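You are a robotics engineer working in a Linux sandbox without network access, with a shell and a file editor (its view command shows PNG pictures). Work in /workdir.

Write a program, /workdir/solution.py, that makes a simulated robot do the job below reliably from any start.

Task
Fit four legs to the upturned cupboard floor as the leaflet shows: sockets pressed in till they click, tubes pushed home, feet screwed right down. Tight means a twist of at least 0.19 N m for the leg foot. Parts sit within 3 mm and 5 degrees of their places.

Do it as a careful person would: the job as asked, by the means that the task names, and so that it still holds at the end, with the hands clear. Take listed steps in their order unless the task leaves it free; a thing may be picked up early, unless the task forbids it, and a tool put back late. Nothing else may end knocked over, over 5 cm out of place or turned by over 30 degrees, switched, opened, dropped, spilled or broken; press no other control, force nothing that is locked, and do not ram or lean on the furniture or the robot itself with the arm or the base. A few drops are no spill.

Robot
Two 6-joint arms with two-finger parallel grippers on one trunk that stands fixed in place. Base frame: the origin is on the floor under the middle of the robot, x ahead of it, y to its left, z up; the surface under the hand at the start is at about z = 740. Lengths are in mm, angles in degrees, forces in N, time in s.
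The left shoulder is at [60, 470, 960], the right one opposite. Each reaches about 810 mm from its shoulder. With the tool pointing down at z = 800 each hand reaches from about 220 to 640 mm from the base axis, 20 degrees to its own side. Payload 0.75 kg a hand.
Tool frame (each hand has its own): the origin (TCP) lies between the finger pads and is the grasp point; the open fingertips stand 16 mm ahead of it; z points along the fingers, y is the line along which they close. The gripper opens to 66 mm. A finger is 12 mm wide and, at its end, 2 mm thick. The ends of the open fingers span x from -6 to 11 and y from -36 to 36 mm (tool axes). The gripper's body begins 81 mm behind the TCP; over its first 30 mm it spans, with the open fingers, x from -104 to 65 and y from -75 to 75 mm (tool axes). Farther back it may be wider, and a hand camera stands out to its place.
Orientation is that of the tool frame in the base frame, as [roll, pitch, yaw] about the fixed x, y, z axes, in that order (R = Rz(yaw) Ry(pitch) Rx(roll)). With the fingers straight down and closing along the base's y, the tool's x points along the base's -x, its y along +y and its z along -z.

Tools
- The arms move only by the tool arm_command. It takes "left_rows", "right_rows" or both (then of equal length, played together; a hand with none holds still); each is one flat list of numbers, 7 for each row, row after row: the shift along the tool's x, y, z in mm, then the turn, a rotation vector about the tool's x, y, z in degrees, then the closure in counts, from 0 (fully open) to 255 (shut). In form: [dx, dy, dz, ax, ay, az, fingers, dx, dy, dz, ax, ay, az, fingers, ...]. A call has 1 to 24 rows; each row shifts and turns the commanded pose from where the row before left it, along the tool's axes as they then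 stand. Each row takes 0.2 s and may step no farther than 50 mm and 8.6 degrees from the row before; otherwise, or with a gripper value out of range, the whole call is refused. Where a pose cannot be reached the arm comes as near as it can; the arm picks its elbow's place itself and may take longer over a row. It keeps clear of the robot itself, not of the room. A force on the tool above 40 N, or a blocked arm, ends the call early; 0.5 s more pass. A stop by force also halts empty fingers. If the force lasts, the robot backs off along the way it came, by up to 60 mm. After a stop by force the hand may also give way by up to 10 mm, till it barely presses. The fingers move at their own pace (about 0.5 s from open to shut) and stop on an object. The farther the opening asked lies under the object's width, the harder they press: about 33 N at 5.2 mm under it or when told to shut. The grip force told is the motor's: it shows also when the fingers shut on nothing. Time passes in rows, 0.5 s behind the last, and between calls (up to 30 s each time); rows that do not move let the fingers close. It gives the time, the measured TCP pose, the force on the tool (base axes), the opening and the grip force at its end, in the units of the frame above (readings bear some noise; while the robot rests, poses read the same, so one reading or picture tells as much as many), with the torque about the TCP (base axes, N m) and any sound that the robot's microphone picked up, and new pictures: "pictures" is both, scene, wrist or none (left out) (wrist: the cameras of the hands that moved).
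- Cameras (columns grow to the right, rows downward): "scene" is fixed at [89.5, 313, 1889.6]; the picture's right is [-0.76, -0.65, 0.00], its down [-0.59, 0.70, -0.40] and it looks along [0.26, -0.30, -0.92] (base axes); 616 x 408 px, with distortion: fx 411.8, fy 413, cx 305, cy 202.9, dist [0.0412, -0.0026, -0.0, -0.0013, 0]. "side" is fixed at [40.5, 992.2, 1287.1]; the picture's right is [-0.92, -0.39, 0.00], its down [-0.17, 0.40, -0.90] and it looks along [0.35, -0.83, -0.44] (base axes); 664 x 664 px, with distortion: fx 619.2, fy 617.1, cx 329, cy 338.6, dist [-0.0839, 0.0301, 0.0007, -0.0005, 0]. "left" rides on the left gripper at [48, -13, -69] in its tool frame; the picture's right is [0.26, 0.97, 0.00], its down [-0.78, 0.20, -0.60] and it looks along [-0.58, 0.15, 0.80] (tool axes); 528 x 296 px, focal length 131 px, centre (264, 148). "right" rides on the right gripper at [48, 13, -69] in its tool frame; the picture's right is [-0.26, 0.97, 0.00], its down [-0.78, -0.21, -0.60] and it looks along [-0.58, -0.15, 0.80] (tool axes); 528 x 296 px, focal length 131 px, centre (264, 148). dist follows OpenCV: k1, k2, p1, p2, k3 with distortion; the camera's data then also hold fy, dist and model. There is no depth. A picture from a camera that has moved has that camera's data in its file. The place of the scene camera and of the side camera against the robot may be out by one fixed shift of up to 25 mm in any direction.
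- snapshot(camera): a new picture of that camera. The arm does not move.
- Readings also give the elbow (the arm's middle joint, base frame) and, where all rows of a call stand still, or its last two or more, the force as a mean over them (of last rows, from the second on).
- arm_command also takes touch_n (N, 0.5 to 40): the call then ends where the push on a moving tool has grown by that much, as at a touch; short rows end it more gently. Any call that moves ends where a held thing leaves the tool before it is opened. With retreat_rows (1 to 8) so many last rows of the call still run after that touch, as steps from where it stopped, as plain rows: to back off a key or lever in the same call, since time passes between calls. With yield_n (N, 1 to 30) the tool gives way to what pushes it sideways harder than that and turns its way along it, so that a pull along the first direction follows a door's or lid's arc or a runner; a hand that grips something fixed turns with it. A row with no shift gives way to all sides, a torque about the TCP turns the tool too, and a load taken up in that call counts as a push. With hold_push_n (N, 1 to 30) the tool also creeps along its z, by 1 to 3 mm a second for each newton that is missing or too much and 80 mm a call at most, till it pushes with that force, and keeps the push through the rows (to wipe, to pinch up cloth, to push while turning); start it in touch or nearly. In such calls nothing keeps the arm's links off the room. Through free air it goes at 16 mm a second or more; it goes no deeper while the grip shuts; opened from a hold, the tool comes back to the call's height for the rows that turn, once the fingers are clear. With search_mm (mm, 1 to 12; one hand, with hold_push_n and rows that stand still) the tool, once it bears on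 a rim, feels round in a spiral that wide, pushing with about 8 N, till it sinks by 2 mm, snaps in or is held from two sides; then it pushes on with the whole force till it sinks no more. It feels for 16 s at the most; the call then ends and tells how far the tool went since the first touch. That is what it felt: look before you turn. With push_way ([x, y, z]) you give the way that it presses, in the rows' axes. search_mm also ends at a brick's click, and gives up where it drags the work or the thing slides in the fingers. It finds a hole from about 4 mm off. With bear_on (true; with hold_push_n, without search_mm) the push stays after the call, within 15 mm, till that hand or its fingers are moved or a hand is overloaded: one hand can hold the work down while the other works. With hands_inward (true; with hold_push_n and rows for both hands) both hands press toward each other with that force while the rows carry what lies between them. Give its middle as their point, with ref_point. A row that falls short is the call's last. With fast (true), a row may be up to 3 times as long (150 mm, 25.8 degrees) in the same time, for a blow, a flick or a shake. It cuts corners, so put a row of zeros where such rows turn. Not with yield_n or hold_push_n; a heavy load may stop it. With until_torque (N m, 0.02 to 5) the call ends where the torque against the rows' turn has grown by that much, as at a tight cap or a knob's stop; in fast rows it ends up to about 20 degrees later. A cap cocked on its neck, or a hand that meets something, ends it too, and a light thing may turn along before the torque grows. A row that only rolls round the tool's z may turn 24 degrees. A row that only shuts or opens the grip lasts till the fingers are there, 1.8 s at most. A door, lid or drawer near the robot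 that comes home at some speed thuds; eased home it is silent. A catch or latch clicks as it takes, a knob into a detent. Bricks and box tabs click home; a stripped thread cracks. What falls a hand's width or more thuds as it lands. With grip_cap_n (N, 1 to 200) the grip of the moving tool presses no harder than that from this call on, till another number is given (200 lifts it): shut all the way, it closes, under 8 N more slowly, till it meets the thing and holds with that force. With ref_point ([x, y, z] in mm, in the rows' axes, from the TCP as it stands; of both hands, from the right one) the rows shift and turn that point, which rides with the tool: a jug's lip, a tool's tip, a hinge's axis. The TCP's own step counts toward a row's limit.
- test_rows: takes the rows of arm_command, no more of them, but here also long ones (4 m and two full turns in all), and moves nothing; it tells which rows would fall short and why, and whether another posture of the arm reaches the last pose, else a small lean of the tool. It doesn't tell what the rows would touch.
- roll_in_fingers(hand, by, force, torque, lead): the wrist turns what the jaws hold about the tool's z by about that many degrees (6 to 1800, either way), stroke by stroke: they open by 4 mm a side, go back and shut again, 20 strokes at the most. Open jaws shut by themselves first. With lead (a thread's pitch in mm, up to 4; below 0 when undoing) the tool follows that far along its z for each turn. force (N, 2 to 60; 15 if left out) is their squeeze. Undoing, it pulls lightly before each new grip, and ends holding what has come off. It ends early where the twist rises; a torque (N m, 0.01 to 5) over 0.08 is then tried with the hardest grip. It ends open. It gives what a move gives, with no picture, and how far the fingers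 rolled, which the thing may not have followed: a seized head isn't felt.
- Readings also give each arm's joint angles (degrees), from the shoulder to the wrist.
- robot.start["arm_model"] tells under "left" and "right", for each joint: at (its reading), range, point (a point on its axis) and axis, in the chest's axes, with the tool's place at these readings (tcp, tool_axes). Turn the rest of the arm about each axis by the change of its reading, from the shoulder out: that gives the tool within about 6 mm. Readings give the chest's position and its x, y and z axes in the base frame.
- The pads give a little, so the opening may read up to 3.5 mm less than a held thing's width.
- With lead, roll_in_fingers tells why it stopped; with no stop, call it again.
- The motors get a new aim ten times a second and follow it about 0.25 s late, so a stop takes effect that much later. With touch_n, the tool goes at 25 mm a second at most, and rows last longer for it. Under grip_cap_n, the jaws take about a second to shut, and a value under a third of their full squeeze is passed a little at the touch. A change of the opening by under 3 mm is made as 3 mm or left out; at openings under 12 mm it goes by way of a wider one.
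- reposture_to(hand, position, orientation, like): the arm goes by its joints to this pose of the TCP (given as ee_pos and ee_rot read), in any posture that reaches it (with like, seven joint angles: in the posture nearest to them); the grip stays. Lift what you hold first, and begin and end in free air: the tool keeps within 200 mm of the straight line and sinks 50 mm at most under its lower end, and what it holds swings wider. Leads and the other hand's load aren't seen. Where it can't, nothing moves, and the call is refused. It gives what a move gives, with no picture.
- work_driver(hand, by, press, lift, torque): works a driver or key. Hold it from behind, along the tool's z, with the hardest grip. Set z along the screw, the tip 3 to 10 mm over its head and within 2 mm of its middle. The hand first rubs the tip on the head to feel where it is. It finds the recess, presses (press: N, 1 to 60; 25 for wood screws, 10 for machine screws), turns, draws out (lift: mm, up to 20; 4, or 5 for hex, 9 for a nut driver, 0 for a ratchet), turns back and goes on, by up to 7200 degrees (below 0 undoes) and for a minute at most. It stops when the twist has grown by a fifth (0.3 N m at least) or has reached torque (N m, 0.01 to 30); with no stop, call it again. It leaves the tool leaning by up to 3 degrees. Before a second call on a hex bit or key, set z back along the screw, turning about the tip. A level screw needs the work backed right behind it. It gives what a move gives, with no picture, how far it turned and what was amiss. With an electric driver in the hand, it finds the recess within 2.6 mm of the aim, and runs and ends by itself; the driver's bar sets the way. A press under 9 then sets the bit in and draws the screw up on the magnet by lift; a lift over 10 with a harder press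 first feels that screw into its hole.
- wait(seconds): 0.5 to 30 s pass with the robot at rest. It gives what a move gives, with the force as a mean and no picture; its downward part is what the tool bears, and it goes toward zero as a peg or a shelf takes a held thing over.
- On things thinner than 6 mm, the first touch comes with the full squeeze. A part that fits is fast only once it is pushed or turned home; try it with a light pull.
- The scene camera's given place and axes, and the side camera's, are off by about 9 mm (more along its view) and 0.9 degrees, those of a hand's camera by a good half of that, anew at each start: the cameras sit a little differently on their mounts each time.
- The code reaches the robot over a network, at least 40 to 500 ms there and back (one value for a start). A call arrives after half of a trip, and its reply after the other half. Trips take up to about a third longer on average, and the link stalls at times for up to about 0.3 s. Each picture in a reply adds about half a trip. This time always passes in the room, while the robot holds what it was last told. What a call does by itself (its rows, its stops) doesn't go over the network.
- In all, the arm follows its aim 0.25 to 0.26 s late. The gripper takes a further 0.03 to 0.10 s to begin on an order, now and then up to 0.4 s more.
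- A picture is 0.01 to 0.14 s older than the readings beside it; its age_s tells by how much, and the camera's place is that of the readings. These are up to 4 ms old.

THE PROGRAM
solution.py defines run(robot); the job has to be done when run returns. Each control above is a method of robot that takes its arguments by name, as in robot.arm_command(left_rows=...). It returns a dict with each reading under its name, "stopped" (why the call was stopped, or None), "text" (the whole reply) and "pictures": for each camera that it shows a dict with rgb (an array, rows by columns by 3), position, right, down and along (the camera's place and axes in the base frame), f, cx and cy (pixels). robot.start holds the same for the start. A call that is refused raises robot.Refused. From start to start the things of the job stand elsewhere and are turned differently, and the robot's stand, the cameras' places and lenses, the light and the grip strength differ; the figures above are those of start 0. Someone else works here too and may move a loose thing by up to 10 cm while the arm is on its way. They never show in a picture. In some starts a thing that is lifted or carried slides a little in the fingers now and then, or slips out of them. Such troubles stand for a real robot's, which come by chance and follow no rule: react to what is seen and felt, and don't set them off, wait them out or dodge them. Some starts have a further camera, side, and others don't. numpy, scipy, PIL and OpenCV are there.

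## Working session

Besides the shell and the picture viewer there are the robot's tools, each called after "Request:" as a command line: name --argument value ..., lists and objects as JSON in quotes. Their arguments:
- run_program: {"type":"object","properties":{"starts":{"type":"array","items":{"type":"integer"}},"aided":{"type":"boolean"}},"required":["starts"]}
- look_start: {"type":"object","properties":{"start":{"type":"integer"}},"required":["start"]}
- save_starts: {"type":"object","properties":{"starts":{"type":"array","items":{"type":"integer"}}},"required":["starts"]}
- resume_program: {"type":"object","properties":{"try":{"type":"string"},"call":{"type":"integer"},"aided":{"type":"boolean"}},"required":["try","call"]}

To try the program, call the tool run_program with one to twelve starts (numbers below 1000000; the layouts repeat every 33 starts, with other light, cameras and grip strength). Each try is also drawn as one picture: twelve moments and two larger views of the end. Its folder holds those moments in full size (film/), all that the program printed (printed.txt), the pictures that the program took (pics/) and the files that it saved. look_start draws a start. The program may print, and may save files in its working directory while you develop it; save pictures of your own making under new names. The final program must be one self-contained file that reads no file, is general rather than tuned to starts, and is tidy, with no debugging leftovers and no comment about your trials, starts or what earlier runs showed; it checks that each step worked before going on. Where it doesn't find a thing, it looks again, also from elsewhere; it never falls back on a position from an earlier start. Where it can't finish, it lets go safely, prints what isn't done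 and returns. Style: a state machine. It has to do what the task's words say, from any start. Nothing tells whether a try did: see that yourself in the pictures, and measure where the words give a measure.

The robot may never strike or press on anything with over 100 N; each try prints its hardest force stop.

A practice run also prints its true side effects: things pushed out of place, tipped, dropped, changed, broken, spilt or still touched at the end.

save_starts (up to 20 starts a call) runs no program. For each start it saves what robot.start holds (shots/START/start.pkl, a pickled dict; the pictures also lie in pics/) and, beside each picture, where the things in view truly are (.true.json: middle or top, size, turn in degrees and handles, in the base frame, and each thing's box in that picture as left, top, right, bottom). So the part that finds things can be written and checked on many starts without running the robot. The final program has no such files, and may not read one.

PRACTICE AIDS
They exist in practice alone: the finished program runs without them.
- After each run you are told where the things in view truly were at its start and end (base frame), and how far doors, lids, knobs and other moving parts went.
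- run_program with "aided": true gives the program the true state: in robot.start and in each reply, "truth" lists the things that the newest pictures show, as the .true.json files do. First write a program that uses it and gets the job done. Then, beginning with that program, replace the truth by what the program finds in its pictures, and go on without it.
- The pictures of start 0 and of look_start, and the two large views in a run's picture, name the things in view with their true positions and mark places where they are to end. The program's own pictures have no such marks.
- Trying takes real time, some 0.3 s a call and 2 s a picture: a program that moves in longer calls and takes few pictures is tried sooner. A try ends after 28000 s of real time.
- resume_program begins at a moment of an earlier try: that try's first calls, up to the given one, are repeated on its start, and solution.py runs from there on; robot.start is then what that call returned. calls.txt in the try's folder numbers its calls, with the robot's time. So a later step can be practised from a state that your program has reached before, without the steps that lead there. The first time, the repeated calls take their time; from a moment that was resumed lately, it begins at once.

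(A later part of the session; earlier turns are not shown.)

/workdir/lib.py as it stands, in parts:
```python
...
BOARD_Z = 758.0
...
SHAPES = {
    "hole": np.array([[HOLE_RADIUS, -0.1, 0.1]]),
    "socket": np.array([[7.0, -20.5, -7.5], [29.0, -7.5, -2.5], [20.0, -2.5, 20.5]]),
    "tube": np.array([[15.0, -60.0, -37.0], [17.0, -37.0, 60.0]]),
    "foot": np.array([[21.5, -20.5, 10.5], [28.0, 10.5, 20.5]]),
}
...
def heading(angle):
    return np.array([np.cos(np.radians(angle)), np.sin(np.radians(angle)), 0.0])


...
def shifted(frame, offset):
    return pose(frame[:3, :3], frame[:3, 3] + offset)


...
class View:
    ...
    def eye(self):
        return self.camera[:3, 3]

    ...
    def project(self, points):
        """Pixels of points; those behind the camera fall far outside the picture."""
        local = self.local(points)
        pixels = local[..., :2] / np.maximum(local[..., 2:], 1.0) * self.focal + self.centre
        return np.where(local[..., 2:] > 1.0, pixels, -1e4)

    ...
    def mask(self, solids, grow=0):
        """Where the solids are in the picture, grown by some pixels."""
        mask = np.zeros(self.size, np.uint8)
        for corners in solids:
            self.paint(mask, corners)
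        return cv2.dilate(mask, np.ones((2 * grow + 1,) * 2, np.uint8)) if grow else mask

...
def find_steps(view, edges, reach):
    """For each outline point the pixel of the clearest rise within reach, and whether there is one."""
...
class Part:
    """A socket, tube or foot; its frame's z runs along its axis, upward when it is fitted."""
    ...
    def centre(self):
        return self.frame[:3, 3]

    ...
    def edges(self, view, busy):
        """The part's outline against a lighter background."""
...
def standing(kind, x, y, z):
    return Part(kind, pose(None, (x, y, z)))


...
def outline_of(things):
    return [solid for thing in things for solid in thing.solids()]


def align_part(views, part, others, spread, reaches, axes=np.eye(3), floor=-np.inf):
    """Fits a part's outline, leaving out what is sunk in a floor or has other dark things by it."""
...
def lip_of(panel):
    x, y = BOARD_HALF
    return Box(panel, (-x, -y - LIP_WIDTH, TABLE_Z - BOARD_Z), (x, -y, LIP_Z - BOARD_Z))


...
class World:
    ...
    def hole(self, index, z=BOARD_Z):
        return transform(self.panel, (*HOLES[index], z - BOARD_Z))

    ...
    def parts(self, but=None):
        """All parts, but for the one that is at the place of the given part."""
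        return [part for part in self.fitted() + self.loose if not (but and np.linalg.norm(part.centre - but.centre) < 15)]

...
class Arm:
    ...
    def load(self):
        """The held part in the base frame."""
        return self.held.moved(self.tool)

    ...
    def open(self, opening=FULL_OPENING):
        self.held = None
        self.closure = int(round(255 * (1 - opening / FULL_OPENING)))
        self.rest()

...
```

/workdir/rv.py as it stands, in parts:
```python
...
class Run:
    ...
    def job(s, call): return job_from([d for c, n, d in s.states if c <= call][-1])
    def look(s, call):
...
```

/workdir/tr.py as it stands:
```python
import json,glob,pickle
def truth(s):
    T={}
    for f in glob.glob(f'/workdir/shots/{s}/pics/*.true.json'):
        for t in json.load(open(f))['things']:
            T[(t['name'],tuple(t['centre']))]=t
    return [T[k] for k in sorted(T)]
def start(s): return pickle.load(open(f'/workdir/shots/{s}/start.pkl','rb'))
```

```bash
cd /workdir; cat rv.py t22.py t20.py seg.py t21.py | head -150
```

```text
"""Offline access to the looks of a dev run."""
from t1 import *
import lib, json, glob, io, sys
from PIL import Image
def job_from(data):
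    class U(pickle.Unpickler):
        def persistent_load(s, i): return None if i == 'robot' else getattr(lib, i)
        def find_class(s, m, n): return getattr(lib, n) if hasattr(lib, n) and not m.startswith(('numpy','collections','builtins')) else super().find_class(m, n)
    return U(io.BytesIO(data)).load()
class Run:
    def __init__(s, name):
        s.dir = glob.glob('/workdir/runs/%s' % name)[0]; d = pickle.load(open(s.dir + '/dev.pkl', 'rb')); s.states, s.looks = d['states'], d['looks']
        files = sorted([f for f in glob.glob(s.dir + '/pics/*.png') if f.endswith(('left.png', 'right.png'))], key=lambda f: int(f.split('/')[-1].split('_')[0]))
        for l, f in zip(s.looks[::-1], files[::-1]): l['file'] = f
        s.last = job_from(s.states[-1][2])
    def job(s, call): return job_from([d for c, n, d in s.states if c <= call][-1])
    def look(s, call):
        l = min(s.looks, key=lambda l: abs(l['call'] - call)); job = s.job(l['call'] - 1)
        arm = [a for a in job.arms if a.side == l['side']][0]
        p = json.load(open(l['file'][:-3] + 'json')); p['rgb'] = np.array(Image.open(l['file']).convert('RGB'))
        arm.q, arm.opening = l['q'], l['opening']; arm.held = l['held'] and Part(*l['held'])
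        if 'cal' in l: arm.calibration = arm.calibration.varied(l['cal'])
        w = job.world; w.panel = l['panel']; w.loose = [Part(*x) for x in l['loose']]; w.legs = l['legs']
        v = View(p, arm.calibration.camera(arm.q)); v.block_hand(arm.tool, arm.opening, 1.5); v.info = l
        return job, arm, v
def outline(im, v, things, col, sc):
    for t in things:
        m = v.mask(t.solids()); c, _ = cv2.findContours(cv2.resize(m, None, fx=sc, fy=sc, interpolation=0), cv2.RETR_EXTERNAL, cv2.CHAIN_APPROX_NONE); cv2.drawContours(im, c, -1, col, 1)
    return im
def show(run, calls, sc=1.5, cols=2, marks=True):
    ims = []
    for c in calls:
        job, arm, v = run.look(c); w = job.world
        busy = v.blocked | v.mask(outline_of(w.parts() + ([arm.load] if arm.held else [])), grow=3)
        im = draw(v, panel_edges(v, w.panel, busy) if marks else None, sc)
        if marks: outline(im, v, w.parts(), (0, 255, 255), sc); outline(im, v, [arm.load] if arm.held else [], (255, 0, 255), sc)
        cv2.putText(im, '%d %s' % (v.info['call'], v.info['tag']), (5, 20), 0, .6, (0, 0, 255), 2); ims.append(im)
    cv2.imwrite('/workdir/v/a.png', mont(ims, cols))
if __name__ == '__main__':
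    show(Run(sys.argv[1] + '*' if '_' not in sys.argv[1] else sys.argv[1].replace('_', '_start')), [int(a) for a in sys.argv[2:]])
from rv import *
ims = []
for name, calls in (('033_start8', (333, 337, 341)), ('033_start0', ()), ('033_start18', ()), ('033_start28', ())):
    run = Run(name)
    calls = calls or [l['call'] for l in run.looks if l['tag'] == 'see_target' and l['held'][0] == 'socket'][:7:3]
    for c in calls:
        job, arm, v = run.look(c); w = job.world; p = v.project(w.hole(job.hole)[None])[0].round().astype(int)
        im = np.clip(v.rgb[..., ::-1], 0, 255).astype(np.uint8); im = cv2.copyMakeBorder(im, 40, 40, 40, 40, 0)[p[1]:p[1] + 80, p[0]:p[0] + 80]
        im = cv2.resize(im, None, fx=3, fy=3, interpolation=cv2.INTER_CUBIC); cv2.putText(im, '%s %d' % (name[9:], c), (5, 15), 0, .5, (0, 0, 255), 1); ims.append(im)
cv2.imwrite('v/a.png', mont(ims, 4))
from t19 import *
import collections
data = pickle.load(open('/tmp/targets.pkl', 'rb'))
def mark(w, view, hole, load, zs=0.5):
    place = w.hole(hole, FITTED_Z['socket'])
    others = outline_of([p for p in w.parts() if np.linalg.norm(p.centre - place) > 1] + [load, lip_of(w.panel)])
    fits = [align_part([view], standing('socket', *(place + (x, y, 0))), others, (0.3, 0.3, 0.3, 6, 6, zs), (5, 3, 2, 2), floor=BOARD_Z) for x, y in ((0, 0), (6, 6), (6, -6), (-6, 6), (-6, -6))]
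    return max(fits, key=lambda f: f.found * f.share)
res = collections.defaultdict(list)
for name, l, w, hole, arm, v, tl, tp in data:
    kind = arm.held.kind; th = transform(tp, (*HOLES[hole], 0))
    s = [np.array(t['centre']) for t in l['truth'] if 'socket' in t['name'] and np.linalg.norm(np.array(t['centre']) - th) < 12]
    if kind != 'socket' and s: th = s[0]
    ref = (th - tl + arm.load.centre)[:2]
    w = copy.deepcopy(w) if 0 else w; p0 = w.panel
    f = Skills(w).see_panel(v, w.hole(hole), arm.load)
    e = None if f is None else transform(f, (*HOLES[hole], 0))[:2] - ref
    if f is not None: res[kind, 'edges'].append(e)
    if kind != 'socket':
        w.panel = p0; m = mark(w, v, hole, arm.load); em = m.frame[:2, 3] - ref; res[kind, 'mark'].append(em)
        if np.linalg.norm(em) > 1.8 or m.share < 0.8: print(name[4:], l['call'], kind, arm.side, hole, 'edges', e, 'mark', em, m.found, '%.2f' % m.share)
for k, e in res.items():
    n = np.linalg.norm(e, axis=1); print(k, len(n), 'median %.2f p90 %.2f max %.2f' % (np.median(n), np.percentile(n, 90), n.max()))
import sys, re
run, st = sys.argv[1].split('_'); a, b = int(sys.argv[2]), int(sys.argv[3]); w = int(sys.argv[4]) if len(sys.argv) > 4 else 175
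call = 0
for l in open(f'runs/{run}_start{st}/log.txt'):
    m = re.match(r' *(\d+) +[\d.]+ [lr] ', l)
    if m: call = int(m.group(1)); l = l[:5] + re.sub(r' +', ' ', l[12:])
    if a <= call <= b: print(re.sub(r'array|np.float64| {3,}', ' ', l.rstrip())[:w])
import pickle, sys, numpy as np
d = pickle.load(open('runs/%s/dev.pkl' % sys.argv[1].replace('_', '_start'), 'rb')); x, y = map(float, sys.argv[2:4]); p = None
for l in d['looks']:
    k = [(t['name'][4:8], *t['centre'], t['tilt']) for t in l['truth'] or [] if 'leg' in t['name'] and np.hypot(t['centre'][0] - x, t['centre'][1] - y) < 20]
    key = {a[0]: a[3] for a in k}
    if k and l['call'] > int(sys.argv[4]) and (p is None or any(p.get(n, z) != z for n, z in key.items())): print(l['call'], l['tag'], k); p = {**(p or {}), **key}
print(d['looks'][-1]['call'])
```

```bash
cd /workdir; cat > t23.py <<'E'
from rv import *
ims=[]
for name, c in (('033_start8',333),('033_start8',337),('033_start8',341),('033_start0',153)):
    run = Run(name); job, arm, v = run.look(c); w = job.world; hole = job.hole
    seat = standing('hole', *w.hole(hole)); others = outline_of(w.parts(but=seat) + [arm.load, lip_of(w.panel)])
    starts = [np.zeros(3)] + [8 * heading(angle) for angle in range(0, 360, 60)]
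    fits = [align_part([v], Part('hole', shifted(seat.frame, s)), others, (0.3, 0.3, 0.3, 6, 6, 0.5), (5, 3, 2, 2), floor=BOARD_Z) for s in starts]
    f = max(fits, key=lambda f: f.found * f.share); e = Part('hole', f.frame).edges(v, v.blocked | v.mask(others, grow=3))
    steps, found = find_steps(v, e, 3); err = np.sum((steps - v.project(e.points)) * e.normals, 1)
    print(name, c, f.found, round(f.share, 2), len(e.points), 'cam z %.1f' % v.eye[2]); print(np.round(np.where(found, err, np.nan)[:48:2], 1))
    tp = [t for t in v.info['truth'] if 'panel' in t['name']]; ts = [t['centre'] for t in v.info['truth'] if 'socket' in t['name'] and t['centre'][2] > 775]
    print('load', arm.load.centre.round(1), 'true', ts)
E
python3 t23.py
```

```text
033_start8 333 52 0.54 96 cam z 878.0
[ 2.   2.6  2.7  2.6  2.7  2.5  2.2  1.9  1.9  1.3  0.7  0.3  0.2  0.   0.  -0.3 -0.1 -0.   0.3  0.5  0.6  0.5  0.9  1.8]
load [ 342.9 -146.2  795.2] true [[348.0, -146.0, 796.0]]
033_start8 337 52 0.54 96 cam z 879.4
[ 2.5  2.5  2.7  2.7  2.4  2.1  1.8  1.4  1.   0.8  0.5  0.4  0.1 -0.1 -0.1 -0.1  0.1  0.   0.4  0.7  1.3  1.2  1.6  2.1]
load [ 353.9 -164.2  796. ] true [[359.0, -164.0, 797.0]]
033_start8 341 48 0.5 96 cam z 879.8
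[ 1.2  1.4  1.7  2.   2.4  2.1  2.4  2.4  2.2  1.9  1.5  1.3  1.   0.8  0.4  0.3  0.2 -0.1  0.2  0.1  0.2  0.4  0.6  0.7]
load [ 325.2 -134.3  795.7] true [[331.0, -134.0, 797.0]]
033_start0 153 60 0.62 96 cam z 890.4
[ 2.3  1.9  1.9  1.1  0.5  0.7  0.6  0.5  0.3  0.1 -0.2 -0.1  0.1  0.2  0.4  0.5  0.8  1.1  1.2  1.7  2.1  2.1  2.2  2.1]
load [324.9 198.3 803.3] true [[320.0, 197.0, 803.0]]
```

```bash
cd /workdir; cat > t23.py <<'E'
from rv import *
import collections
res = collections.defaultdict(list)
for st in (0, 8, 9, 18, 28, 19):
    run = Run('033_start%d' % st)
    for c in [l['call'] for l in run.looks if l['tag'] == 'see_target' and l['held'][0] == 'socket']:
        job, arm, v = run.look(c); w = job.world; hole = job.hole
        seat = standing('hole', *w.hole(hole)); others = outline_of(w.parts(but=seat) + [arm.load, lip_of(w.panel)])
        for r in (7, 7.5, 7.8, 8.1, 8.4, 8.7):
            lib.SHAPES['hole'][0, 0] = r
            starts = [np.zeros(3)] + [8 * heading(angle) for angle in range(0, 360, 60)]
            fits = [align_part([v], Part('hole', shifted(seat.frame, s)), others, (0.3, 0.3, 0.3, 6, 6, 0.5), (5, 3, 2, 2), floor=BOARD_Z) for s in starts]
            f = max(fits, key=lambda f: f.found * f.share); res[st, r].append(f.share)
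for k, s in res.items(): print(k, len(s), 'min %.2f med %.2f' % (min(s), np.median(s)))
E
OMP_NUM_THREADS=1 python3 t23.py; grep -n HOLE_RADIUS src/*
```

```text
(0, 7) 9 min 0.59 med 0.69
(0, 7.5) 9 min 0.85 med 1.00
(0, 7.8) 9 min 0.98 med 1.00
(0, 8.1) 9 min 0.92 med 0.98
(0, 8.4) 9 min 0.50 med 0.90
(0, 8.7) 9 min 0.40 med 0.48
(8, 7) 34 min 0.50 med 0.54
(8, 7.5) 34 min 0.98 med 1.00
(8, 7.8) 34 min 0.96 med 1.00
(8, 8.1) 34 min 0.88 med 1.00
(8, 8.4) 34 min 0.49 med 0.82
(8, 8.7) 34 min 0.40 med 0.47
(9, 7) 13 min 0.50 med 0.69
(9, 7.5) 13 min 0.80 med 1.00
(9, 7.8) 13 min 0.88 med 1.00
(9, 8.1) 13 min 0.73 med 0.90
(9, 8.4) 13 min 0.38 med 0.67
(9, 8.7) 13 min 0.35 med 0.47
(18, 7) 11 min 0.54 med 0.62
(18, 7.5) 11 min 1.00 med 1.00
(18, 7.8) 11 min 0.97 med 1.00
(18, 8.1) 11 min 0.92 med 1.00
(18, 8.4) 11 min 0.55 med 0.62
(18, 8.7) 11 min 0.42 med 0.46
(28, 7) 9 min 0.54 med 0.71
(28, 7.5) 9 min 0.92 med 1.00
(28, 7.8) 9 min 0.85 med 1.00
(28, 8.1) 9 min 0.69 med 0.95
(28, 8.4) 9 min 0.49 med 0.58
(28, 8.7) 9 min 0.39 med 0.46
(19, 7) 8 min 0.65 med 0.74
(19, 7.5) 8 min 0.90 med 1.00
(19, 7.8) 8 min 0.92 med 1.00
(19, 8.1) 8 min 0.66 med 0.96
(19, 8.4) 8 min 0.42 med 0.60
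(19, 8.7) 8 min 0.38 med 0.46
src/a_geometry.py:32:HOLE_RADIUS = 7.0
src/a_geometry.py:37:    "hole": np.array([[HOLE_RADIUS, -0.1, 0.1]]),
src/c_view.py:242:    curves += [((*hole, 0) + HOLE_RADIUS * ring, np.cross(UP, ring), ring, RED) for hole in HOLES]
```

```bash
cd /workdir; sed -i 's/^HOLE_RADIUS = 7.0/HOLE_RADIUS = 7.7/' src/a_geometry.py; cat > t24.py <<'E'
import pickle, sys, numpy as np
d = pickle.load(open('runs/%s/dev.pkl' % sys.argv[1].replace('_', '_start'), 'rb')); x, y, r = map(float, sys.argv[2:5]); p = None
for l in d['looks']:
    k = sorted((t['name'][4:8], *map(int, t['centre']), int(t['tilt'])) for t in l['truth'] or [] if 'leg' in t['name'] and np.hypot(t['centre'][0] - x, t['centre'][1] - y) < r)
    if k and k != p: print(l['call'], l['tag'], k); p = k
E
python3 t24.py 033_28 585 -135 60 | head -30; grep -n "===\|TROUBLE" runs/033_start28/log.txt | cut -c1-170 | head -50
```

```text
67 look_at [('tube', 573, -129, 800, 0)]
315 see_target [('sock', 532, -126, 799, 4), ('tube', 577, -131, 800, 2)]
317 see_target [('sock', 535, -126, 784, 4), ('tube', 605, -142, 757, 90)]
342 approach [('tube', 605, -142, 757, 90)]
1:=== PREPARE call 0 t 0 
75:=== SURVEY call 51 t 92 
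155:=== CHOOSE call 111 t 193 
156:=== PICK call 111 t 193 left sock(475.3,302.3,761.4 t0.0) pitch 0 open 60 -> hole 2
176:=== FIT call 126 t 229 
217:=== CHOOSE call 155 t 276 
218:=== PICK call 155 t 276 left sock(386.0,300.5,760.8 t0.0) pitch 0 open 60 -> hole 0
236:=== FIT call 168 t 299 
263:=== CHOOSE call 188 t 332 
264:=== PICK call 188 t 332 left sock(298.7,300.0,761.2 t0.0) pitch 0 open 60 -> sock(340.0,0.0,778.5 t0.0)
284:=== SET_DOWN call 203 t 353 
296:=== CHOOSE call 212 t 369 
297:=== PICK call 212 t 369 right sock(341.5,-1.1,778.4 t0.0) pitch 0 open 60 -> hole 1
319:!!! TROUBLE the fingers did not get down around the socket
320:=== RECOVER call 229 t 394 
338:=== CHOOSE call 240 t 406 
339:=== PICK call 240 t 406 right sock(334.1,-1.0,776.3 t0.0) pitch 0 open 60 -> hole 1
355:=== FIT call 251 t 424 
382:=== CHOOSE call 271 t 456 
383:=== PICK call 271 t 456 left sock(630.3,324.3,759.9 t0.0) pitch 15 open 60 -> sock(340.0,0.0,778.5 t0.0)
403:=== SET_DOWN call 286 t 481 
415:=== CHOOSE call 295 t 498 
416:=== PICK call 295 t 498 right sock(342.9,0.4,778.7 t0.0) pitch 0 open 60 -> hole 3
439:=== FIT call 313 t 524 
471:=== CHOOSE call 338 t 565 
472:=== PICK call 338 t 565 right tube(468.1,-277.1,798.2 t0.0) pitch 0 open 54 -> hole 3
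492:=== FIT call 353 t 587 
527:=== CHOOSE call 381 t 631 
528:=== PICK call 381 t 631 right tube(401.7,-355.5,800.1 t0.0) pitch 0 open 54 -> hole 1
545:=== FIT call 393 t 650 
580:=== CHOOSE call 421 t 693 
581:=== PICK call 421 t 693 right tube(311.8,-404.6,799.0 t0.0) pitch 0 open 54 -> tube(340.0,0.0,818.0 t0.0)
599:=== SET_DOWN call 434 t 714 
612:=== CHOOSE call 444 t 732 
613:=== PICK call 444 t 732 left tube(341.7,3.4,814.8 t0.0) pitch 0 open 54 -> hole 0
636:=== FIT call 462 t 760 
666:=== CHOOSE call 485 t 795 
667:=== PICK call 485 t 795 right tube(579.7,-127.3,796.6 t0.0) pitch 30 open 54 -> tube(340.0,40.0,818.0 t0.0)
684:=== CHOOSE call 495 t 812 
685:!!! TROUBLE no tube can be reached
686:=== RECOVER call 495 t 812 
704:=== CHOOSE call 506 t 825 
705:!!! TROUBLE no tube can be reached
706:=== RECOVER call 506 t 825 
724:=== CHOOSE call 517 t 838 
725:!!! TROUBLE no tube can be reached
726:=== RECOVER call 517 t 838 
744:=== CHOOSE call 528 t 851 
745:=== PICK call 528 t 851 right tube(567.1,-141.1,800.1 t0.0) pitch -15 open 54 -> tube(340.0,40.0,818.0 t0.0)
760:=== CHOOSE call 536 t 867 
```

```bash
cd /workdir; python3 seg.py 033_28 311 320 190; python3 seg.py 033_28 485 540 200 | grep -v "^ *[0-9]* [lr] " | cut -c1-260; python3 rv.py 033_28 315 317 342 489
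```

```text
 311 r advance<advance_to P 334.4 0.3 796.3 z 0.0 0.4 q6 30 F 0.9 2.1 2.5 M 0.04 e [ 0.1 -0.4 -0.3 -0.0 -0.1 0.2] g 59.1
 312 r rest<shut P 334.2 -0.2 796.1 z 0.1 0.2 q6 30 F -0.6 -1.7 3.6 M 0.05 e [ 0.1 -0.5 -0.3 0.1 -0.3 0.2] g 38.0
 313 r advance<pick P 334.6 0.5 820.8 z -0.1 -0.1 q6 30 F 2.1 1.7 -4.9 M 0.04 e [ 0.1 -2.4 -0.8 0.0 0.1 0.2] g 38.0
=== FIT call 313 t 524
 314 r travel<go P 538.8 -123.8 822.6 z 0.9 -0.0 q6 22 F -13.4 -9.5 1.0 M -0.08 e [-0.1 -0.4 -1.2 0.2 0.3 -0.4] g 38.0
 315 r look<see_target P 539.1 -123.6 822.8 z 0.9 -0.0 q6 22 F -13.0 -9.8 0.8 M -0.08 e [-0.1 -0.5 -1.0 0.2 0.1 -0.4] g 38.0
 TRUE tube(577,-131,800.0 t2 y-2) sock(532,-126,799.0 t4 y179) pane(410,9,758.0 t0 y-90)
 see_load 0.0s ( ([ 1.1, -0.1, 25.2]),  ([-0.3, -0.1]), 'sock(538.4,-124.0,797.6 t0.5)', 'share 1.00')
 see_seat 0.1s (True,  ([ 500.8, -123.1]), (88, 0.92))
 316 r hook<settle P 541.8 -123.2 808.3 z 0.2 -0.0 q6 22 F -2.2 -2.3 1.6 M 0.08 e [ 0.2 -0.5 -0.7 0.2 0.3 0.2] g 38.0
 317 r look<see_target P 541.7 -123.2 808.1 z 0.2 -0.0 q6 22 F -1.8 -1.6 2.1 M 0.10 e [ 0.2 -0.5 -0.8 0.2 0.4 0.2] g 38.0
 TRUE sock(535,-126,784.0 t4 y179) pane(410,9,758.0 t0 y-90)
 see_load 0.0s ( ([ 1.0, -0.2, 25.5]),  ([-1.1, -0.1]), 'sock(540.9,-123.6,782.7 t0.9)', 'share 0.97')
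 see_seat 0.1s (True,  ([ 500.3, -123.2]), (66, 0.69))
 318 r hook<settle P 516.2 -120.4 829.1 z 2.5 1.2 q6 24 F 7.5 6.1 -2.6 M 0.09 e [ 0.9 -0.9 3.7 0.3 -2.0 0.7] g 38.0
 319 r hook<settle P 501.4 -125.0 806.3 z 0.5 0.1 q6 24 F 0.0 -0.1 0.6 M 0.07 e [ 0.5 -1.1 -0.4 -0.1 0.1 0.3] g 38.0
 320 r hook<settle P 499.6 -121.3 813.8 z 1.2 0.2 q6 25 F -8.0 -7.1 0.5 M -0.06 e [ 0.2 -0.9 -0.3 -0.1 -0.2 -0.0] g 38.0
=== CHOOSE call 485 t 795
=== PICK call 485 t 795 right tube(579.7,-127.3,796.6 t0.0) pitch 30 open 54 -> tube(340.0,40.0,818.0 t0.0)
 TRUE tube(605,-142,757.0 t90 y97) pane(410,9,758.0 t0 y-90)
 find_parts 0.2s tube(609.0,-145.3,762.6 t96.6)
 TRUE tube(605,-142,757.0 t90 y97) pane(410,9,758.0 t0 y-90)
 TRUE tube(495,-125,823.0 t0 y15) sock(495,-125,765.5 t0 y179) pane(410,9,758.0 t0 y-90)
 see_panel 0.1s ( ([418.5,  23.0, 756.6]),  ([-0.1,  0.0, -0.6]))
 find_parts 0.4s tube(611.1,-140.4,756.9 t92.6)
=== CHOOSE call 495 t 812
!!! TROUBLE no tube can be reached
=== RECOVER call 495 t 812
 TRUE pane(410,9,758.0 t0 y-90)
 see_panel 0.2s ( ([417.0,  23.3, 757.2]),  ([-0.1,  0.0, -0.4]))
 TRUE tube(495,-125,823.0 t0 y15) sock(495,-125,765.5 t0 y179) pane(410,9,758.0 t0 y-90)
 TRUE tube(495,-125,823.0 t0 y15) sock(495,-125,765.5 t0 y179) pane(410,9,758.0 t0 y-90)
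 see_panel 0.1s ( ([417.4,  23.0, 756.4]),  ([-0.3, -0.1, -0.4]))
 find_parts 0.3s tube(609.9,-140.7,758.0 t93.3)
=== CHOOSE call 506 t 825
!!! TROUBLE no tube can be reached
=== RECOVER call 506 t 825
 TRUE pane(410,9,758.0 t0 y-90)
 see_panel 0.2s ( ([416.6,  23.0, 756.7]),  ([-0.1, -0.3,  0.1]))
 TRUE tube(495,-125,823.0 t0 y15) sock(495,-125,765.5 t0 y179) pane(410,9,758.0 t0 y-90)
 TRUE pane(410,9,758.0 t0 y-90)
 see_panel 0.2s ( ([417.1,  22.9, 756.9]),  ([ 0.0, -0.0, -0.3]))
 find_parts 0.5s tube(610.2,-140.6,758.2 t92.0)
=== CHOOSE call 517 t 838
!!! TROUBLE no tube can be reached
=== RECOVER call 517 t 838
 TRUE pane(410,9,758.0 t0 y-90)
 see_panel 0.2s ( ([416.5,  23.2, 757.2]),  ([-0.1, -0.1, -0.2]))
 TRUE pane(410,9,758.0 t0 y-90)
 TRUE pane(410,9,758.0 t0 y-90)
 see_panel 0.2s ( ([416.9,  23.0, 757.1]),  ([ 0.0, -0.1, -0.2]))
 find_parts 0.2s tube(567.1,-141.1,800.1 t4.4)
=== CHOOSE call 528 t 851
=== PICK call 528 t 851 right tube(567.1,-141.1,800.1 t0.0) pitch -15 open 54 -> tube(340.0,40.0,818.0 t0.0)
 TRUE tube(605,-142,757.0 t90 y97) pane(410,9,758.0 t0 y-90)
 find_parts 0.2s tube(608.5,-140.3,760.6 t91.3)
 TRUE pane(410,9,758.0 t0 y-90)
 TRUE tube(495,-125,823.0 t0 y15) sock(495,-125,765.5 t0 y179) pane(410,9,758.0 t0 y-90)
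 see_panel 0.2s ( ([417.9,  23.2, 756.7]),  ([-0.2,  0.0, -0.5]))
 find_parts 0.5s tube(610.6,-140.4,757.2 t92.5)
=== CHOOSE call 536 t 867
!!! TROUBLE no tube can be reached
=== RECOVER call 536 t 867
```

```bash
cd /workdir; ls runs | tr '\n' ' '; echo; cat runs/*/log.txt | grep "TROUBLE" | sed 's/[0-9.]\+/N/g' | cut -c1-150 | sort | uniq -c | sort -rn; cat runs/*/log.txt | grep -o "thud.*" | cut -c1-80 | sort | uniq -c | sort -rn | head; python3 seg.py 033_0 675 690 170
```

```text
003_start0 004_start0 005_start0 006_start0 007_start0 008_start0 009_start0 010_start0 011_start0 012_start0 013_start0 014_start0 015_start0 016_start0 017_start0 018_start0 019_start0 020_start0 021_start0 022_start0 023_start0 024_start12 024_start15 024_start3 024_start4 024_start8 024_start9 025_start0 025_start9 026_start9 027_start9 028_start0 028_start13 028_start26 028_start9 029_start0 029_start13 029_start18 029_start19 029_start8 029_start9 030_start13 031_start13 031_start18 031_start8 031_start9 032_start0 032_start18 032_start19 032_start28 032_start8 032_start9 033_start0 033_start18 033_start19 033_start28 033_start8 033_start9 
     17 !!! TROUBLE the fingers did not get down around the foot
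     11 !!! TROUBLE the panel is not where it was
      8 !!! TROUBLE the foot is not on its tube
      7 !!! TROUBLE the seat is not in plain sight
      6 !!! TROUBLE the panel does not slide
      6 !!! TROUBLE no tube can be reached
      5 !!! TROUBLE the fingers did not close on the socket as they should
      5 !!! TROUBLE stopped in row N (left hand): the force on the tool passed its limit at N N (the readings are from after the stop); the commanded pose is 
      4 !!! TROUBLE the socket did not click
      4 !!! TROUBLE the fingers did not get down behind the panel
      4 !!! TROUBLE the fingers did not close on the foot as they should
      3 !!! TROUBLE the fingers did not get down around the socket
      3 !!! TROUBLE stopped in row N (right hand): the force on the tool passed its limit at N N (the readings are from after the stop); the commanded pose is
      2 !!! TROUBLE the tube does not go home
      2 !!! TROUBLE the fingers did not get down around the tube
      1 !!! TROUBLE the tube does not go into its seat
      1 !!! TROUBLE the socket does not go into its seat
      1 !!! TROUBLE the socket does not find its seat
      1 !!! TROUBLE the fingers did not close on the tube as they should
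      1 !!! TROUBLE a tube is in the panel's way
 675 r roll<grip_foot P 453.6 -73.1 930.6 z -0.5 -0.6 q6 -153 F -10.7 -11.4 -2.4 M -0.12 e [ 0.1 -1.0 -0.2 0.2 -0.5 -0.4] g 65.9
 676 r hook<settle P 459.0 -71.4 921.1 z 0.4 0.4 q6 -154 F 3.4 3.2 2.7 M 0.10 e [ 0.2 -1.1 0.5 0.1 -0.5 0.1] g 65.9
 677 r trim<settle P 455.1 -74.4 915.6 z -0.6 -0.4 q6 -154 F 4.4 4.2 1.1 M 0.05 e [ 0.2 -1.0 -0.7 0.1 0.2 0.1] g 65.9
 678 r trim<settle P 456.4 -72.4 915.8 z -0.3 0.2 q6 -154 F -4.3 -4.5 -1.1 M 0.03 e [ 0.2 -1.1 -0.6 -0.1 -0.1 0.1] g 65.9
 679 r advance<advance_to P 457.2 -71.4 909.6 z 0.0 0.5 q6 -154 F 6.0 4.8 3.2 M 0.09 e [ 0.2 -1.0 -0.5 -0.1 0.1 0.1] g 65.9
 680 r trim<advance_to P 457.6 -73.9 909.4 z 0.1 -0.2 q6 -154 F 5.4 5.3 1.6 M 0.05 e [ 0.2 -1.0 -0.6 0.1 0.4 0.1] g 65.9
 681 r advance<advance_to P 459.1 -72.0 908.5 z 0.5 0.1 q6 -154 F 1.5 0.5 3.1 M 0.10 e [ 0.2 -1.0 1.0 0.1 -1.1 0.1] g 65.9
 682 r trim<advance_to P 455.8 -73.6 902.5 z -0.4 -0.3 q6 -154 F 2.3 2.5 1.6 M 0.06 e [ 0.1 -1.0 -0.2 0.2 0.1 0.1] g 65.9
 683 r advance<advance_to P 456.2 -72.3 900.1 z -0.2 0.2 q6 -154 F 2.9 3.6 2.9 M -0.01 e [ 0.1 -0.8 -0.0 -0.0 -0.2 0.1] g 65.9
 684 r advance<advance_to P 456.9 -71.5 895.5 z 0.0 0.5 q6 -154 F 0.9 1.6 4.0 M -0.01 e [ 0.2 -0.7 0.2 -0.1 -0.3 0.1] g 65.9
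 685 r trim<advance_to P 457.2 -73.7 893.8 z 0.1 -0.2 q6 -154 F 1.1 0.1 2.2 M 0.10 e [ 0.1 -0.8 -0.0 0.1 0.1 0.1] g 65.9
 686 r rest<shut P 455.9 -74.9 890.6 z -0.2 -0.5 q6 -154 F -0.9 -1.4 1.3 M 0.01 e [ 0.1 -0.8 -0.5 0.1 0.2 0.1] g 51.5
!!! TROUBLE the fingers did not close on the foot as they should
=== RECOVER call 686 t 1232
 687 r relax<get_clear P 456.5 -74.8 894.4 z -0.1 -0.5 q6 -154 F -7.2 -6.9 -3.9 M -0.05 e [-0.1 -1.6 -0.5 -0.2 -0.5 -0.2] g 51.5
 688 r rest<get_clear P 456.5 -74.7 894.6 z -0.1 -0.5 q6 -154 F -7.7 -6.8 -3.4 M -0.07 e [-0.1 -1.6 -0.4 -0.2 -0.5 -0.2] g 51.5
 689 r rest<open P 457.5 -74.5 894.9 z 0.2 -0.5 q6 -154 F -4.7 -4.3 -1.8 M -0.06 e [-0.1 -1.7 -0.2 -0.0 -0.6 -0.2] g 65.5
 690 r travel<get_clear P 457.6 -75.3 938.4 z 0.1 -0.9 q6 -154 F -9.2 -9.4 -3.5 M -0.07 e [ 0.0 -1.0 -0.3 0.2 -0.1 0.0] g 65.5
```

```bash
cd /workdir; python3 seg.py 033_0 730 741 170;echo; python3 seg.py 033_0 846 858 170
```

```text
 730 r advance<advance_to P 456.0 -71.1 900.2 z 0.0 0.2 q6 -101 F 1.9 1.2 2.9 M 0.04 e [ 0.1 -0.6 0.1 0.1 -0.2 0.6] g 66.0
 731 r trim<advance_to P 455.8 -73.8 898.0 z -0.1 -0.7 q6 -101 F -2.5 -2.5 1.1 M 0.06 e [ 0.1 -0.8 -0.0 0.0 -0.5 0.5] g 66.0
 732 r advance<advance_to P 457.2 -72.3 895.0 z 0.2 -0.5 q6 -101 F 1.3 1.0 3.5 M 0.09 e [ 0.1 -0.9 1.0 0.1 -1.0 0.4] g 66.0
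 733 r advance<advance_to P 457.2 -72.3 891.1 z 0.2 -0.5 q6 -101 F 0.6 0.6 2.0 M 0.04 e [ 0.1 -1.0 1.0 0.1 -1.0 0.4] g 66.0
 734 r rest<shut P 457.1 -72.6 889.8 z 0.3 -0.4 q6 -101 F 6.6 6.5 7.4 M 0.02 e [ 0.1 -0.7 0.2 0.1 -0.3 0.2] g 52.8
 735 r press<screw P 457.0 -72.5 889.4 z 0.4 -0.3 q6 -100 F 2.9 2.1 18.2 M 0.10 e [ 0.2 1.2 1.0 0.0 -0.1 0.2] g 52.8
 736 r press<screw P 456.3 -72.5 889.3 z 0.5 -0.3 q6 -100 F 2.3 1.8 21.2 M 0.03 e [0.1 1.9 0.8 0.1 0.2 0.2] g 52.8
 737 r press<screw P 456.1 -72.5 888.9 z 0.5 -0.4 q6 -100 F -3.1 -3.3 30.7 M 0.00 e [0.1 3.4 1.7 0.2 0.2 0.1] g 52.8
 738 r press<screw P 456.1 -72.7 888.8 z 0.3 -0.4 q6 -100 F -8.6 -9.8 31.3 M 0.05 e [ 0.1 3.7 2.1 0.1 -0.1 0.2] g 52.8
 739 r press<screw P 455.8 -73.0 890.1 z 0.4 -0.5 q6 -100 F -7.9 -9.1 -1.0 M -0.01 e [ 0.1 4.2 2.2 0.3 -0.1 0.2] g 52.7 stopped in row 4 (right hand): the force on the to
!!! TROUBLE stopped in row 4 (right hand): the force on the tool passed its limit at 40 N (the readings are from after the stop); the commanded pose is now the measured o
=== RECOVER call 739 t 1326
 740 r relax<get_clear P 456.1 -72.3 891.4 z 0.5 -0.3 q6 -100 F 5.8 5.6 0.3 M -0.03 e [ 0.0 -0.9 -0.1 -0.1 -0.1 -0.1] g 52.7
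 741 r rest<get_clear P 456.1 -72.3 891.4 z 0.5 -0.3 q6 -100 F 5.2 5.1 -0.3 M -0.05 e [ 0.0 -0.9 -0.1 -0.1 -0.1 -0.1] g 52.7

 846 l hook<settle P 459.4 219.7 927.3 z -0.3 0.2 q6 102 F 1.0 -0.5 3.6 M 0.14 e [ 0.3 -0.3 -0.5 0.0 0.4 0.3] g 66.0
 847 l hook<settle P 462.2 221.4 931.5 z -0.3 0.2 q6 102 F 1.0 -1.1 2.6 M 0.05 e [ 0.0 -0.5 -0.0 0.0 -0.1 0.3] g 66.0
 848 l look<see_foot P 462.1 221.5 931.3 z -0.3 0.2 q6 102 F 1.5 -1.3 3.1 M 0.06 e [-0.0 -0.5 -0.1 0.0 -0.1 0.3] g 66.0
 TRUE tube(457,214,823.0 t0 y-137) sock(457,215,765.5 t0 y150) foot(457,214,889.5 t0 y162) pane(371,59,758.0 t0 y-90)
 see_foot 0.1s foot(460.9,219.3,889.0 t0.2)
 849 l roll<grip_foot P 460.6 222.4 928.0 z -0.7 0.5 q6 -158 F -0.0 0.8 0.1 M -0.06 e [ 0.0 -0.7 -0.5 0.0 0.0 -0.2] g 66.0
 850 l trim<settle P 461.4 219.6 927.6 z -0.3 -0.3 q6 -159 F 0.2 0.7 0.7 M -0.12 e [ 0.1 -0.6 -0.7 -0.3 0.3 -0.1] g 66.0
 851 l advance<advance_to P 463.2 218.5 924.9 z 0.2 -0.6 q6 -159 F 1.9 -0.9 3.8 M -0.06 e [ 0.0 -0.4 -0.1 -0.3 0.1 -0.0] g 66.0
 852 l trim<advance_to P 458.3 220.3 922.4 z -1.2 -0.2 q6 -159 F -2.1 1.5 1.3 M -0.04 e [ 0.0 -0.5 -0.5 -0.1 0.0 -0.1] g 66.0
 853 l advance<advance_to P 461.0 218.2 915.2 z -0.6 -0.6 q6 -159 F 0.6 -0.9 2.4 M 0.08 e [ 0.0 -0.5 -0.0 -0.0 -0.1 -0.1] g 66.0
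 854 l trim<advance_to P 459.9 220.7 913.8 z -0.9 0.2 q6 -159 F -2.1 1.1 1.2 M -0.05 e [ 0.0 -0.6 -0.1 -0.1 -0.1 -0.1] g 66.0
 855 l advance<advance_to P 461.7 219.9 910.6 z -0.4 -0.1 q6 -159 F 0.3 -0.6 2.2 M 0.00 e [ 0.1 -0.5 0.0 -0.2 -0.2 -0.1] g 66.0
 856 l advance<advance_to P 462.8 219.2 904.9 z -0.4 -0.1 q6 -159 F 1.1 -0.3 3.2 M 0.01 e [ 0.1 -0.7 0.5 -0.2 -0.4 -0.0] g 66.0
 857 l trim<advance_to P 458.2 220.1 901.0 z -1.3 -0.0 q6 -159 F 2.0 -1.4 1.8 M 0.03 e [ 0.1 -0.7 -0.4 -0.1 0.3 -0.0] g 66.0
!!! TROUBLE the fingers did not get down around the foot
=== RECOVER call 857 t 1530
 858 l relax<get_clear P 458.2 219.0 902.9 z -1.4 -0.1 q6 -159 F -4.5 3.5 -2.2 M -0.08 e [-0.2 -1.2 -0.7 -0.1 0.0 -0.4] g 66.0
```

```bash
cd /workdir; for f in runs/02[4-9]*/log.txt runs/03*/log.txt; do grep "^===" $f | awk -v f=$f '{ if (p=="PICK" && ($2=="CHOOSE"||$2=="SURVEY")) print f, l; p=$2; l=$0 }' | cut -c1-130; done; cat thr.py sim.py; ls runs/033_start0; tail -5 runs/033_start0/printed.txt
```

```text
runs/028_start9/log.txt === PICK call 327 t 662 left sock(605.1,340.6,757.3 t0.0) pitch 0 open 60 -> hole 2
runs/029_start0/log.txt === PICK call 383 t 744 left foot(554.2,474.2,756.4 t0.0) pitch 0 open 66 -> hole 2
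runs/029_start0/log.txt === PICK call 390 t 755 left foot(552.7,475.8,756.1 t0.0) pitch 0 open 66 -> hole 2
runs/029_start0/log.txt === PICK call 397 t 766 left foot(552.9,476.0,756.0 t0.0) pitch 0 open 66 -> hole 2
runs/029_start0/log.txt === PICK call 404 t 777 left foot(552.8,475.9,756.1 t0.0) pitch 0 open 66 -> hole 2
runs/029_start0/log.txt === PICK call 411 t 787 left foot(552.8,475.9,756.0 t0.0) pitch 0 open 66 -> hole 2
runs/029_start0/log.txt === PICK call 418 t 798 left foot(552.9,476.0,756.1 t0.0) pitch 0 open 66 -> hole 2
runs/029_start0/log.txt === PICK call 425 t 808 left foot(552.9,475.7,756.1 t0.0) pitch 0 open 66 -> hole 2
runs/029_start0/log.txt === PICK call 432 t 818 left foot(552.8,475.7,756.2 t0.0) pitch 0 open 66 -> hole 2
runs/029_start0/log.txt === PICK call 439 t 828 left foot(552.8,475.9,755.6 t0.0) pitch 0 open 66 -> hole 2
runs/029_start0/log.txt === PICK call 446 t 838 left foot(552.7,475.8,756.5 t0.0) pitch 0 open 66 -> hole 2
runs/029_start0/log.txt === PICK call 453 t 848 left foot(552.9,475.8,755.9 t0.0) pitch 0 open 66 -> hole 2
runs/029_start0/log.txt === PICK call 460 t 859 left foot(552.9,476.0,755.9 t0.0) pitch 0 open 66 -> hole 2
runs/029_start0/log.txt === PICK call 467 t 869 left foot(553.0,475.9,756.4 t0.0) pitch 0 open 66 -> hole 2
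runs/029_start0/log.txt === PICK call 474 t 880 left foot(552.9,475.8,756.4 t0.0) pitch 0 open 66 -> hole 2
runs/029_start0/log.txt === PICK call 481 t 890 left foot(552.9,475.9,755.6 t0.0) pitch 0 open 66 -> hole 2
runs/029_start0/log.txt === PICK call 488 t 901 left foot(552.8,475.7,756.1 t0.0) pitch 0 open 66 -> hole 2
runs/029_start0/log.txt === PICK call 495 t 911 left foot(553.1,475.9,756.2 t0.0) pitch 0 open 66 -> hole 2
runs/029_start0/log.txt === PICK call 502 t 921 left foot(552.9,476.0,755.9 t0.0) pitch 0 open 66 -> hole 2
runs/029_start0/log.txt === PICK call 509 t 931 left foot(552.9,475.9,756.0 t0.0) pitch 0 open 66 -> hole 2
runs/029_start0/log.txt === PICK call 516 t 942 left foot(553.0,475.9,756.1 t0.0) pitch 0 open 66 -> hole 2
runs/029_start0/log.txt === PICK call 523 t 952 left foot(552.9,475.8,755.7 t0.0) pitch 0 open 66 -> hole 2
runs/029_start0/log.txt === PICK call 530 t 962 left foot(552.8,475.8,756.2 t0.0) pitch 0 open 66 -> hole 2
runs/029_start0/log.txt === PICK call 537 t 973 left foot(552.9,475.8,756.0 t0.0) pitch 0 open 66 -> hole 2
runs/029_start0/log.txt === PICK call 544 t 984 left foot(552.9,475.5,756.1 t0.0) pitch 0 open 66 -> hole 2
runs/029_start0/log.txt === PICK call 551 t 994 left foot(553.0,475.7,756.2 t0.0) pitch 0 open 66 -> hole 2
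runs/029_start0/log.txt === PICK call 558 t 1005 left foot(553.0,475.7,756.3 t0.0) pitch 0 open 66 -> hole 2
runs/029_start0/log.txt === PICK call 565 t 1016 left foot(552.8,475.8,755.9 t0.0) pitch 0 open 66 -> hole 2
runs/029_start0/log.txt === PICK call 572 t 1026 left foot(552.7,476.0,756.1 t0.0) pitch 0 open 66 -> hole 2
runs/029_start18/log.txt === PICK call 85 t 165 left sock(467.3,444.5,754.6 t0.0) pitch 0 open 60 -> hole 2
runs/029_start19/log.txt === PICK call 459 t 940 left foot(398.2,483.9,758.1 t0.0) pitch 0 open 66 -> hole 2
runs/032_start28/log.txt === PICK call 667 t 1132 right foot(511.5,-374.8,758.4 t0.0) pitch 0 open 66 -> hole 3
runs/032_start8/log.txt === PICK call 489 t 806 left sock(322.4,288.8,760.2 t24.5) pitch 0 open 60 -> sock(380.0,0.0,778.5 t0.0)
runs/032_start9/log.txt === PICK call 436 t 878 right tube(563.3,-333.8,800.0 t0.0) pitch 15 open 54 -> tube(420.0,40.0,818.0 t0.0
runs/033_start0/log.txt === PICK call 562 t 1006 left foot(554.9,474.4,758.7 t0.0) pitch 0 open 66 -> hole 2
runs/033_start28/log.txt === PICK call 485 t 795 right tube(579.7,-127.3,796.6 t0.0) pitch 30 open 54 -> tube(340.0,40.0,818.0 t0.
runs/033_start28/log.txt === PICK call 528 t 851 right tube(567.1,-141.1,800.1 t0.0) pitch -15 open 54 -> tube(340.0,40.0,818.0 t0
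runs/033_start8/log.txt === PICK call 277 t 500 left sock(321.2,289.0,760.2 t25.1) pitch 0 open 60 -> sock(380.0,0.0,778.5 t0.0)
runs/033_start9/log.txt === PICK call 214 t 453 left sock(604.4,340.5,758.9 t0.0) pitch 0 open 60 -> hole 2
"""Relative yaw of foot and tube at each look of see_foot."""
import re, sys, glob, collections, numpy as np
for f in sorted(sum((glob.glob('runs/%s*/log.txt' % a) for a in sys.argv[1:]), [])):
    L = open(f).read().split('\n'); seq = collections.OrderedDict(); key = None
    for i, l in enumerate(L):
        if 'look<see_foot' in l and 'TRUE' in L[i + 1]:
            P = [float(x) for x in l.split(' P ')[1].split()[:2]]
            T = {k: (float(x), float(y), float(z), int(t), int(w)) for k, x, y, z, t, w in re.findall(r'(\w{4})\((-?\d+),(-?\d+),([\d.]+) t(\d+) y(-?\d+)', L[i + 1]) if k == 'pane' or np.hypot(float(x) - P[0], float(y) - P[1]) < 30}
            if 'foot' in T and 'tube' in T:
                key = (T['foot'][0] > T['pane'][0], T['foot'][1] > T['pane'][1]) if 'pane' in T else key
                s = seq.setdefault(key, dict(r0=T['foot'][4] - T['tube'][4], out=[], side=l.split()[2]))
                s['out'].append('%.1f/%d%s' % (T['foot'][2], (T['foot'][4] - T['tube'][4] - s['r0']) % 360, '(t%d)' % T['tube'][3] if T['tube'][3] > 1 else ''))
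        elif key in seq:
            if 'roll<screw' in l: seq[key]['out'].append('[%s]' % re.search(r'F\s+\S+\s+\S+\s+(\S+)', l).group(1).split('.')[0])
            if re.match(r'\s+twist ', l): seq[key]['out'].append(l.split()[2][0])
            if '!!!' in l: seq[key]['out'].append('!')
            if 'pop' in l: seq[key]['out'].append('POP')
    print(f)
    for k, s in seq.items(): print('  ', s['side'], ' '.join(s['out']))
"""Planner dry run: the skills teleport things, but plan all routes and postures."""
from tr import *
from t1 import *
import lib, sys, multiprocessing as mp
class Fake:
    class Refused(Exception): pass
    def __init__(s, st): s.start = start(st)
def travel(self, route): self.q = np.array(route[-1]); self.aim = self.q.copy()
Arm.travel = travel; Arm.anchor = lambda s: None
def _open(s, o=66.): s.held = None; s.opening = o; s.closure = 0
Arm.open = _open
def put(arm, tool): arm.q = arm.calibration.joints(tool)
class Dry(Skills):
    log = []
    def pick(s, g):
        a = g.arm; a.open(g.opening); s.go(a, backed_off(g.tool, 55))
        part = min(s.world.loose, key=lambda p: np.linalg.norm(p.centre - g.part.centre)); s.world.loose.remove(part)
        a.held = g.held; a.opening = g.width; a.closure = 255; put(a, shifted(g.tool, UP * 30)); s.log.append('%s%s%s' % (a.side[0].upper(), part.kind[0], '(%d)' % g.pitch if g.pitch else '')); return True
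    def set_down(s, a, target, opening):
        s.go(a, shifted(s.posture(a, target, 28.), UP * 28)); put(a, backed_off(shifted(a.tool, -UP * 28), 45)); s.world.loose.append(target); a.open(opening); s.log[-1] += '>' + ('t' if target.tilt > 1 else '')
    def fit(s, a, hole):
        k = a.held.kind; s.carry_to_seat(a, hole); put(a, shifted(a.tool_for(standing(k, *s.world.hole(hole, FITTED_Z[k] + ENTRY[k]))), UP * 24))
        ang = angle_between(a.tool[:3, :2] @ a.calibration.given_mount[:2, 3], s.world.corner_way(hole))
        put(a, shifted(a.tool, UP * (45 - 24 - ENTRY[k] + (4 if k == 'foot' else 0)))); a.open(); s.world.legs[hole].append(k); s.log[-1] += '%d' % hole + ('!%d' % ang if ang > 35 else '')
    def feel_height(s, a): pass
    def screw(s, a, hole):
        grip = s.world.hole(hole, FITTED_Z['foot'] + 12 + 15.5); tool = pose(tool_down(bearing(a, grip)) @ rot_z(-STROKE / 2), grip)
        if reach(a, backed_off(tool, 36)) is None: s.log[-1] += 'NOREACH'
        s.go(a, backed_off(tool, 36)); put(a, backed_off(tool, 24)); s.world.tight.add(hole)
    def locate_panel(s, a): s.look_at(a, s.world.panel[:3, 3], 230.)
    def slide_panel(s, p):
        a = p.arm; a.open(PUSH_OPENING); s.go(a, shifted(p.start, UP * 35)); put(a, shifted(p.end, UP * 35))
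        c = transform(s.world.panel, CENTRE_OF_WEIGHT); tip = transform(p.tool, UP * 15); s.world.panel = about(c, rot_z(np.degrees(np.cross(tip - c, p.way)[2] / TURNING_AREA)), p.way) @ s.world.panel; s.log.append('slide%s%s(l%d s%d y%d r%d)' % (a.side[0].upper(), (s.world.panel - s.home)[:2, 3].round().astype(int).tolist(), angle_between(p.tool[:3, 2], -UP), p.slope, (p.end - s.world.panel)[1, 3], yaw_of(s.world.panel)))
    def look_at(s, arm, point, distance=200., aside=0.):
        arm.look = lambda: None; return super().look_at(arm, point, distance, aside)
def world_of(st, rng, front=-183):
    T = truth(st); c = [t for t in T if 'panel' in t['name']][0]['centre']; P = flat_pose(c[0], c[1] + 11, 758, 0)
    W = World(P, transform(P, [(front, -654, -18), (500, -654, -18), (500, 638, -18), (front, 638, -18)]))
    W.racks = [Box(shifted(P, (9, y, -2)), (*-RACK_HALF, -16), (*RACK_HALF, 0)) for y in (270, -295)]
    W.leaflets = pickle.load(open('maps.pkl', 'rb'))[st].leaflets
    for t in T:
        k = t['name'].split()[-1]
        if k in KINDS and all(np.hypot(*(p.centre - t['centre'])[:2]) > 10 for p in W.loose):
            W.loose.append(resting(k, 30, rng.uniform(0, 360), np.array([*t['centre'][:2], 740.])) if t['tilt'] > 10 else standing(k, *t['centre'][:2], np.mean(t['foot_top_z'])))
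    return W
def one(st, change=None):
    rng = np.random.default_rng(st); job = Job(Fake(st)); W = job.world = world_of(st, rng); job.home = W.panel; job.skills = Dry(W); job.skills.log = []; job.skills.home = W.panel; job.planner = job.skills.planner
    if change: change(W, rng)
    for a in job.arms: park(a)
    state = State.CHOOSE; t0 = time.time(); n = len(W.loose)
    while state not in (State.DONE, State.RECOVER) and job.steps < 110: state = job.step(state)
    return '%2d %s n%d %.0fs %s %s' % (st, job.home[:2, 3].astype(int), n, time.time() - t0, ' '.join(job.skills.log), 'OK' if len(W.tight) == 4 and state is State.DONE else 'FAIL %s' % job.troubles)
if __name__ == '__main__':
    with mp.Pool(2) as p:
        for r in p.imap(one, [int(a) for a in sys.argv[1:]] or range(33)): print(r, flush=True)
calls.txt
dev.pkl
film
film.png
log.txt
pics
printed.txt
solution.py
t1231 #686 SCREW: the fingers did not close on the foot as they should
t1325 #739 SCREW: stopped in row 4 (right hand): the force on the tool passed its limit at 40 N (the reading
t1529 #857 SCREW: the fingers did not get down around the foot
Not sure: the foot of leg 3 may not be tight
end t2398 calls 1343 legs [3, 3, 3, 3]
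```

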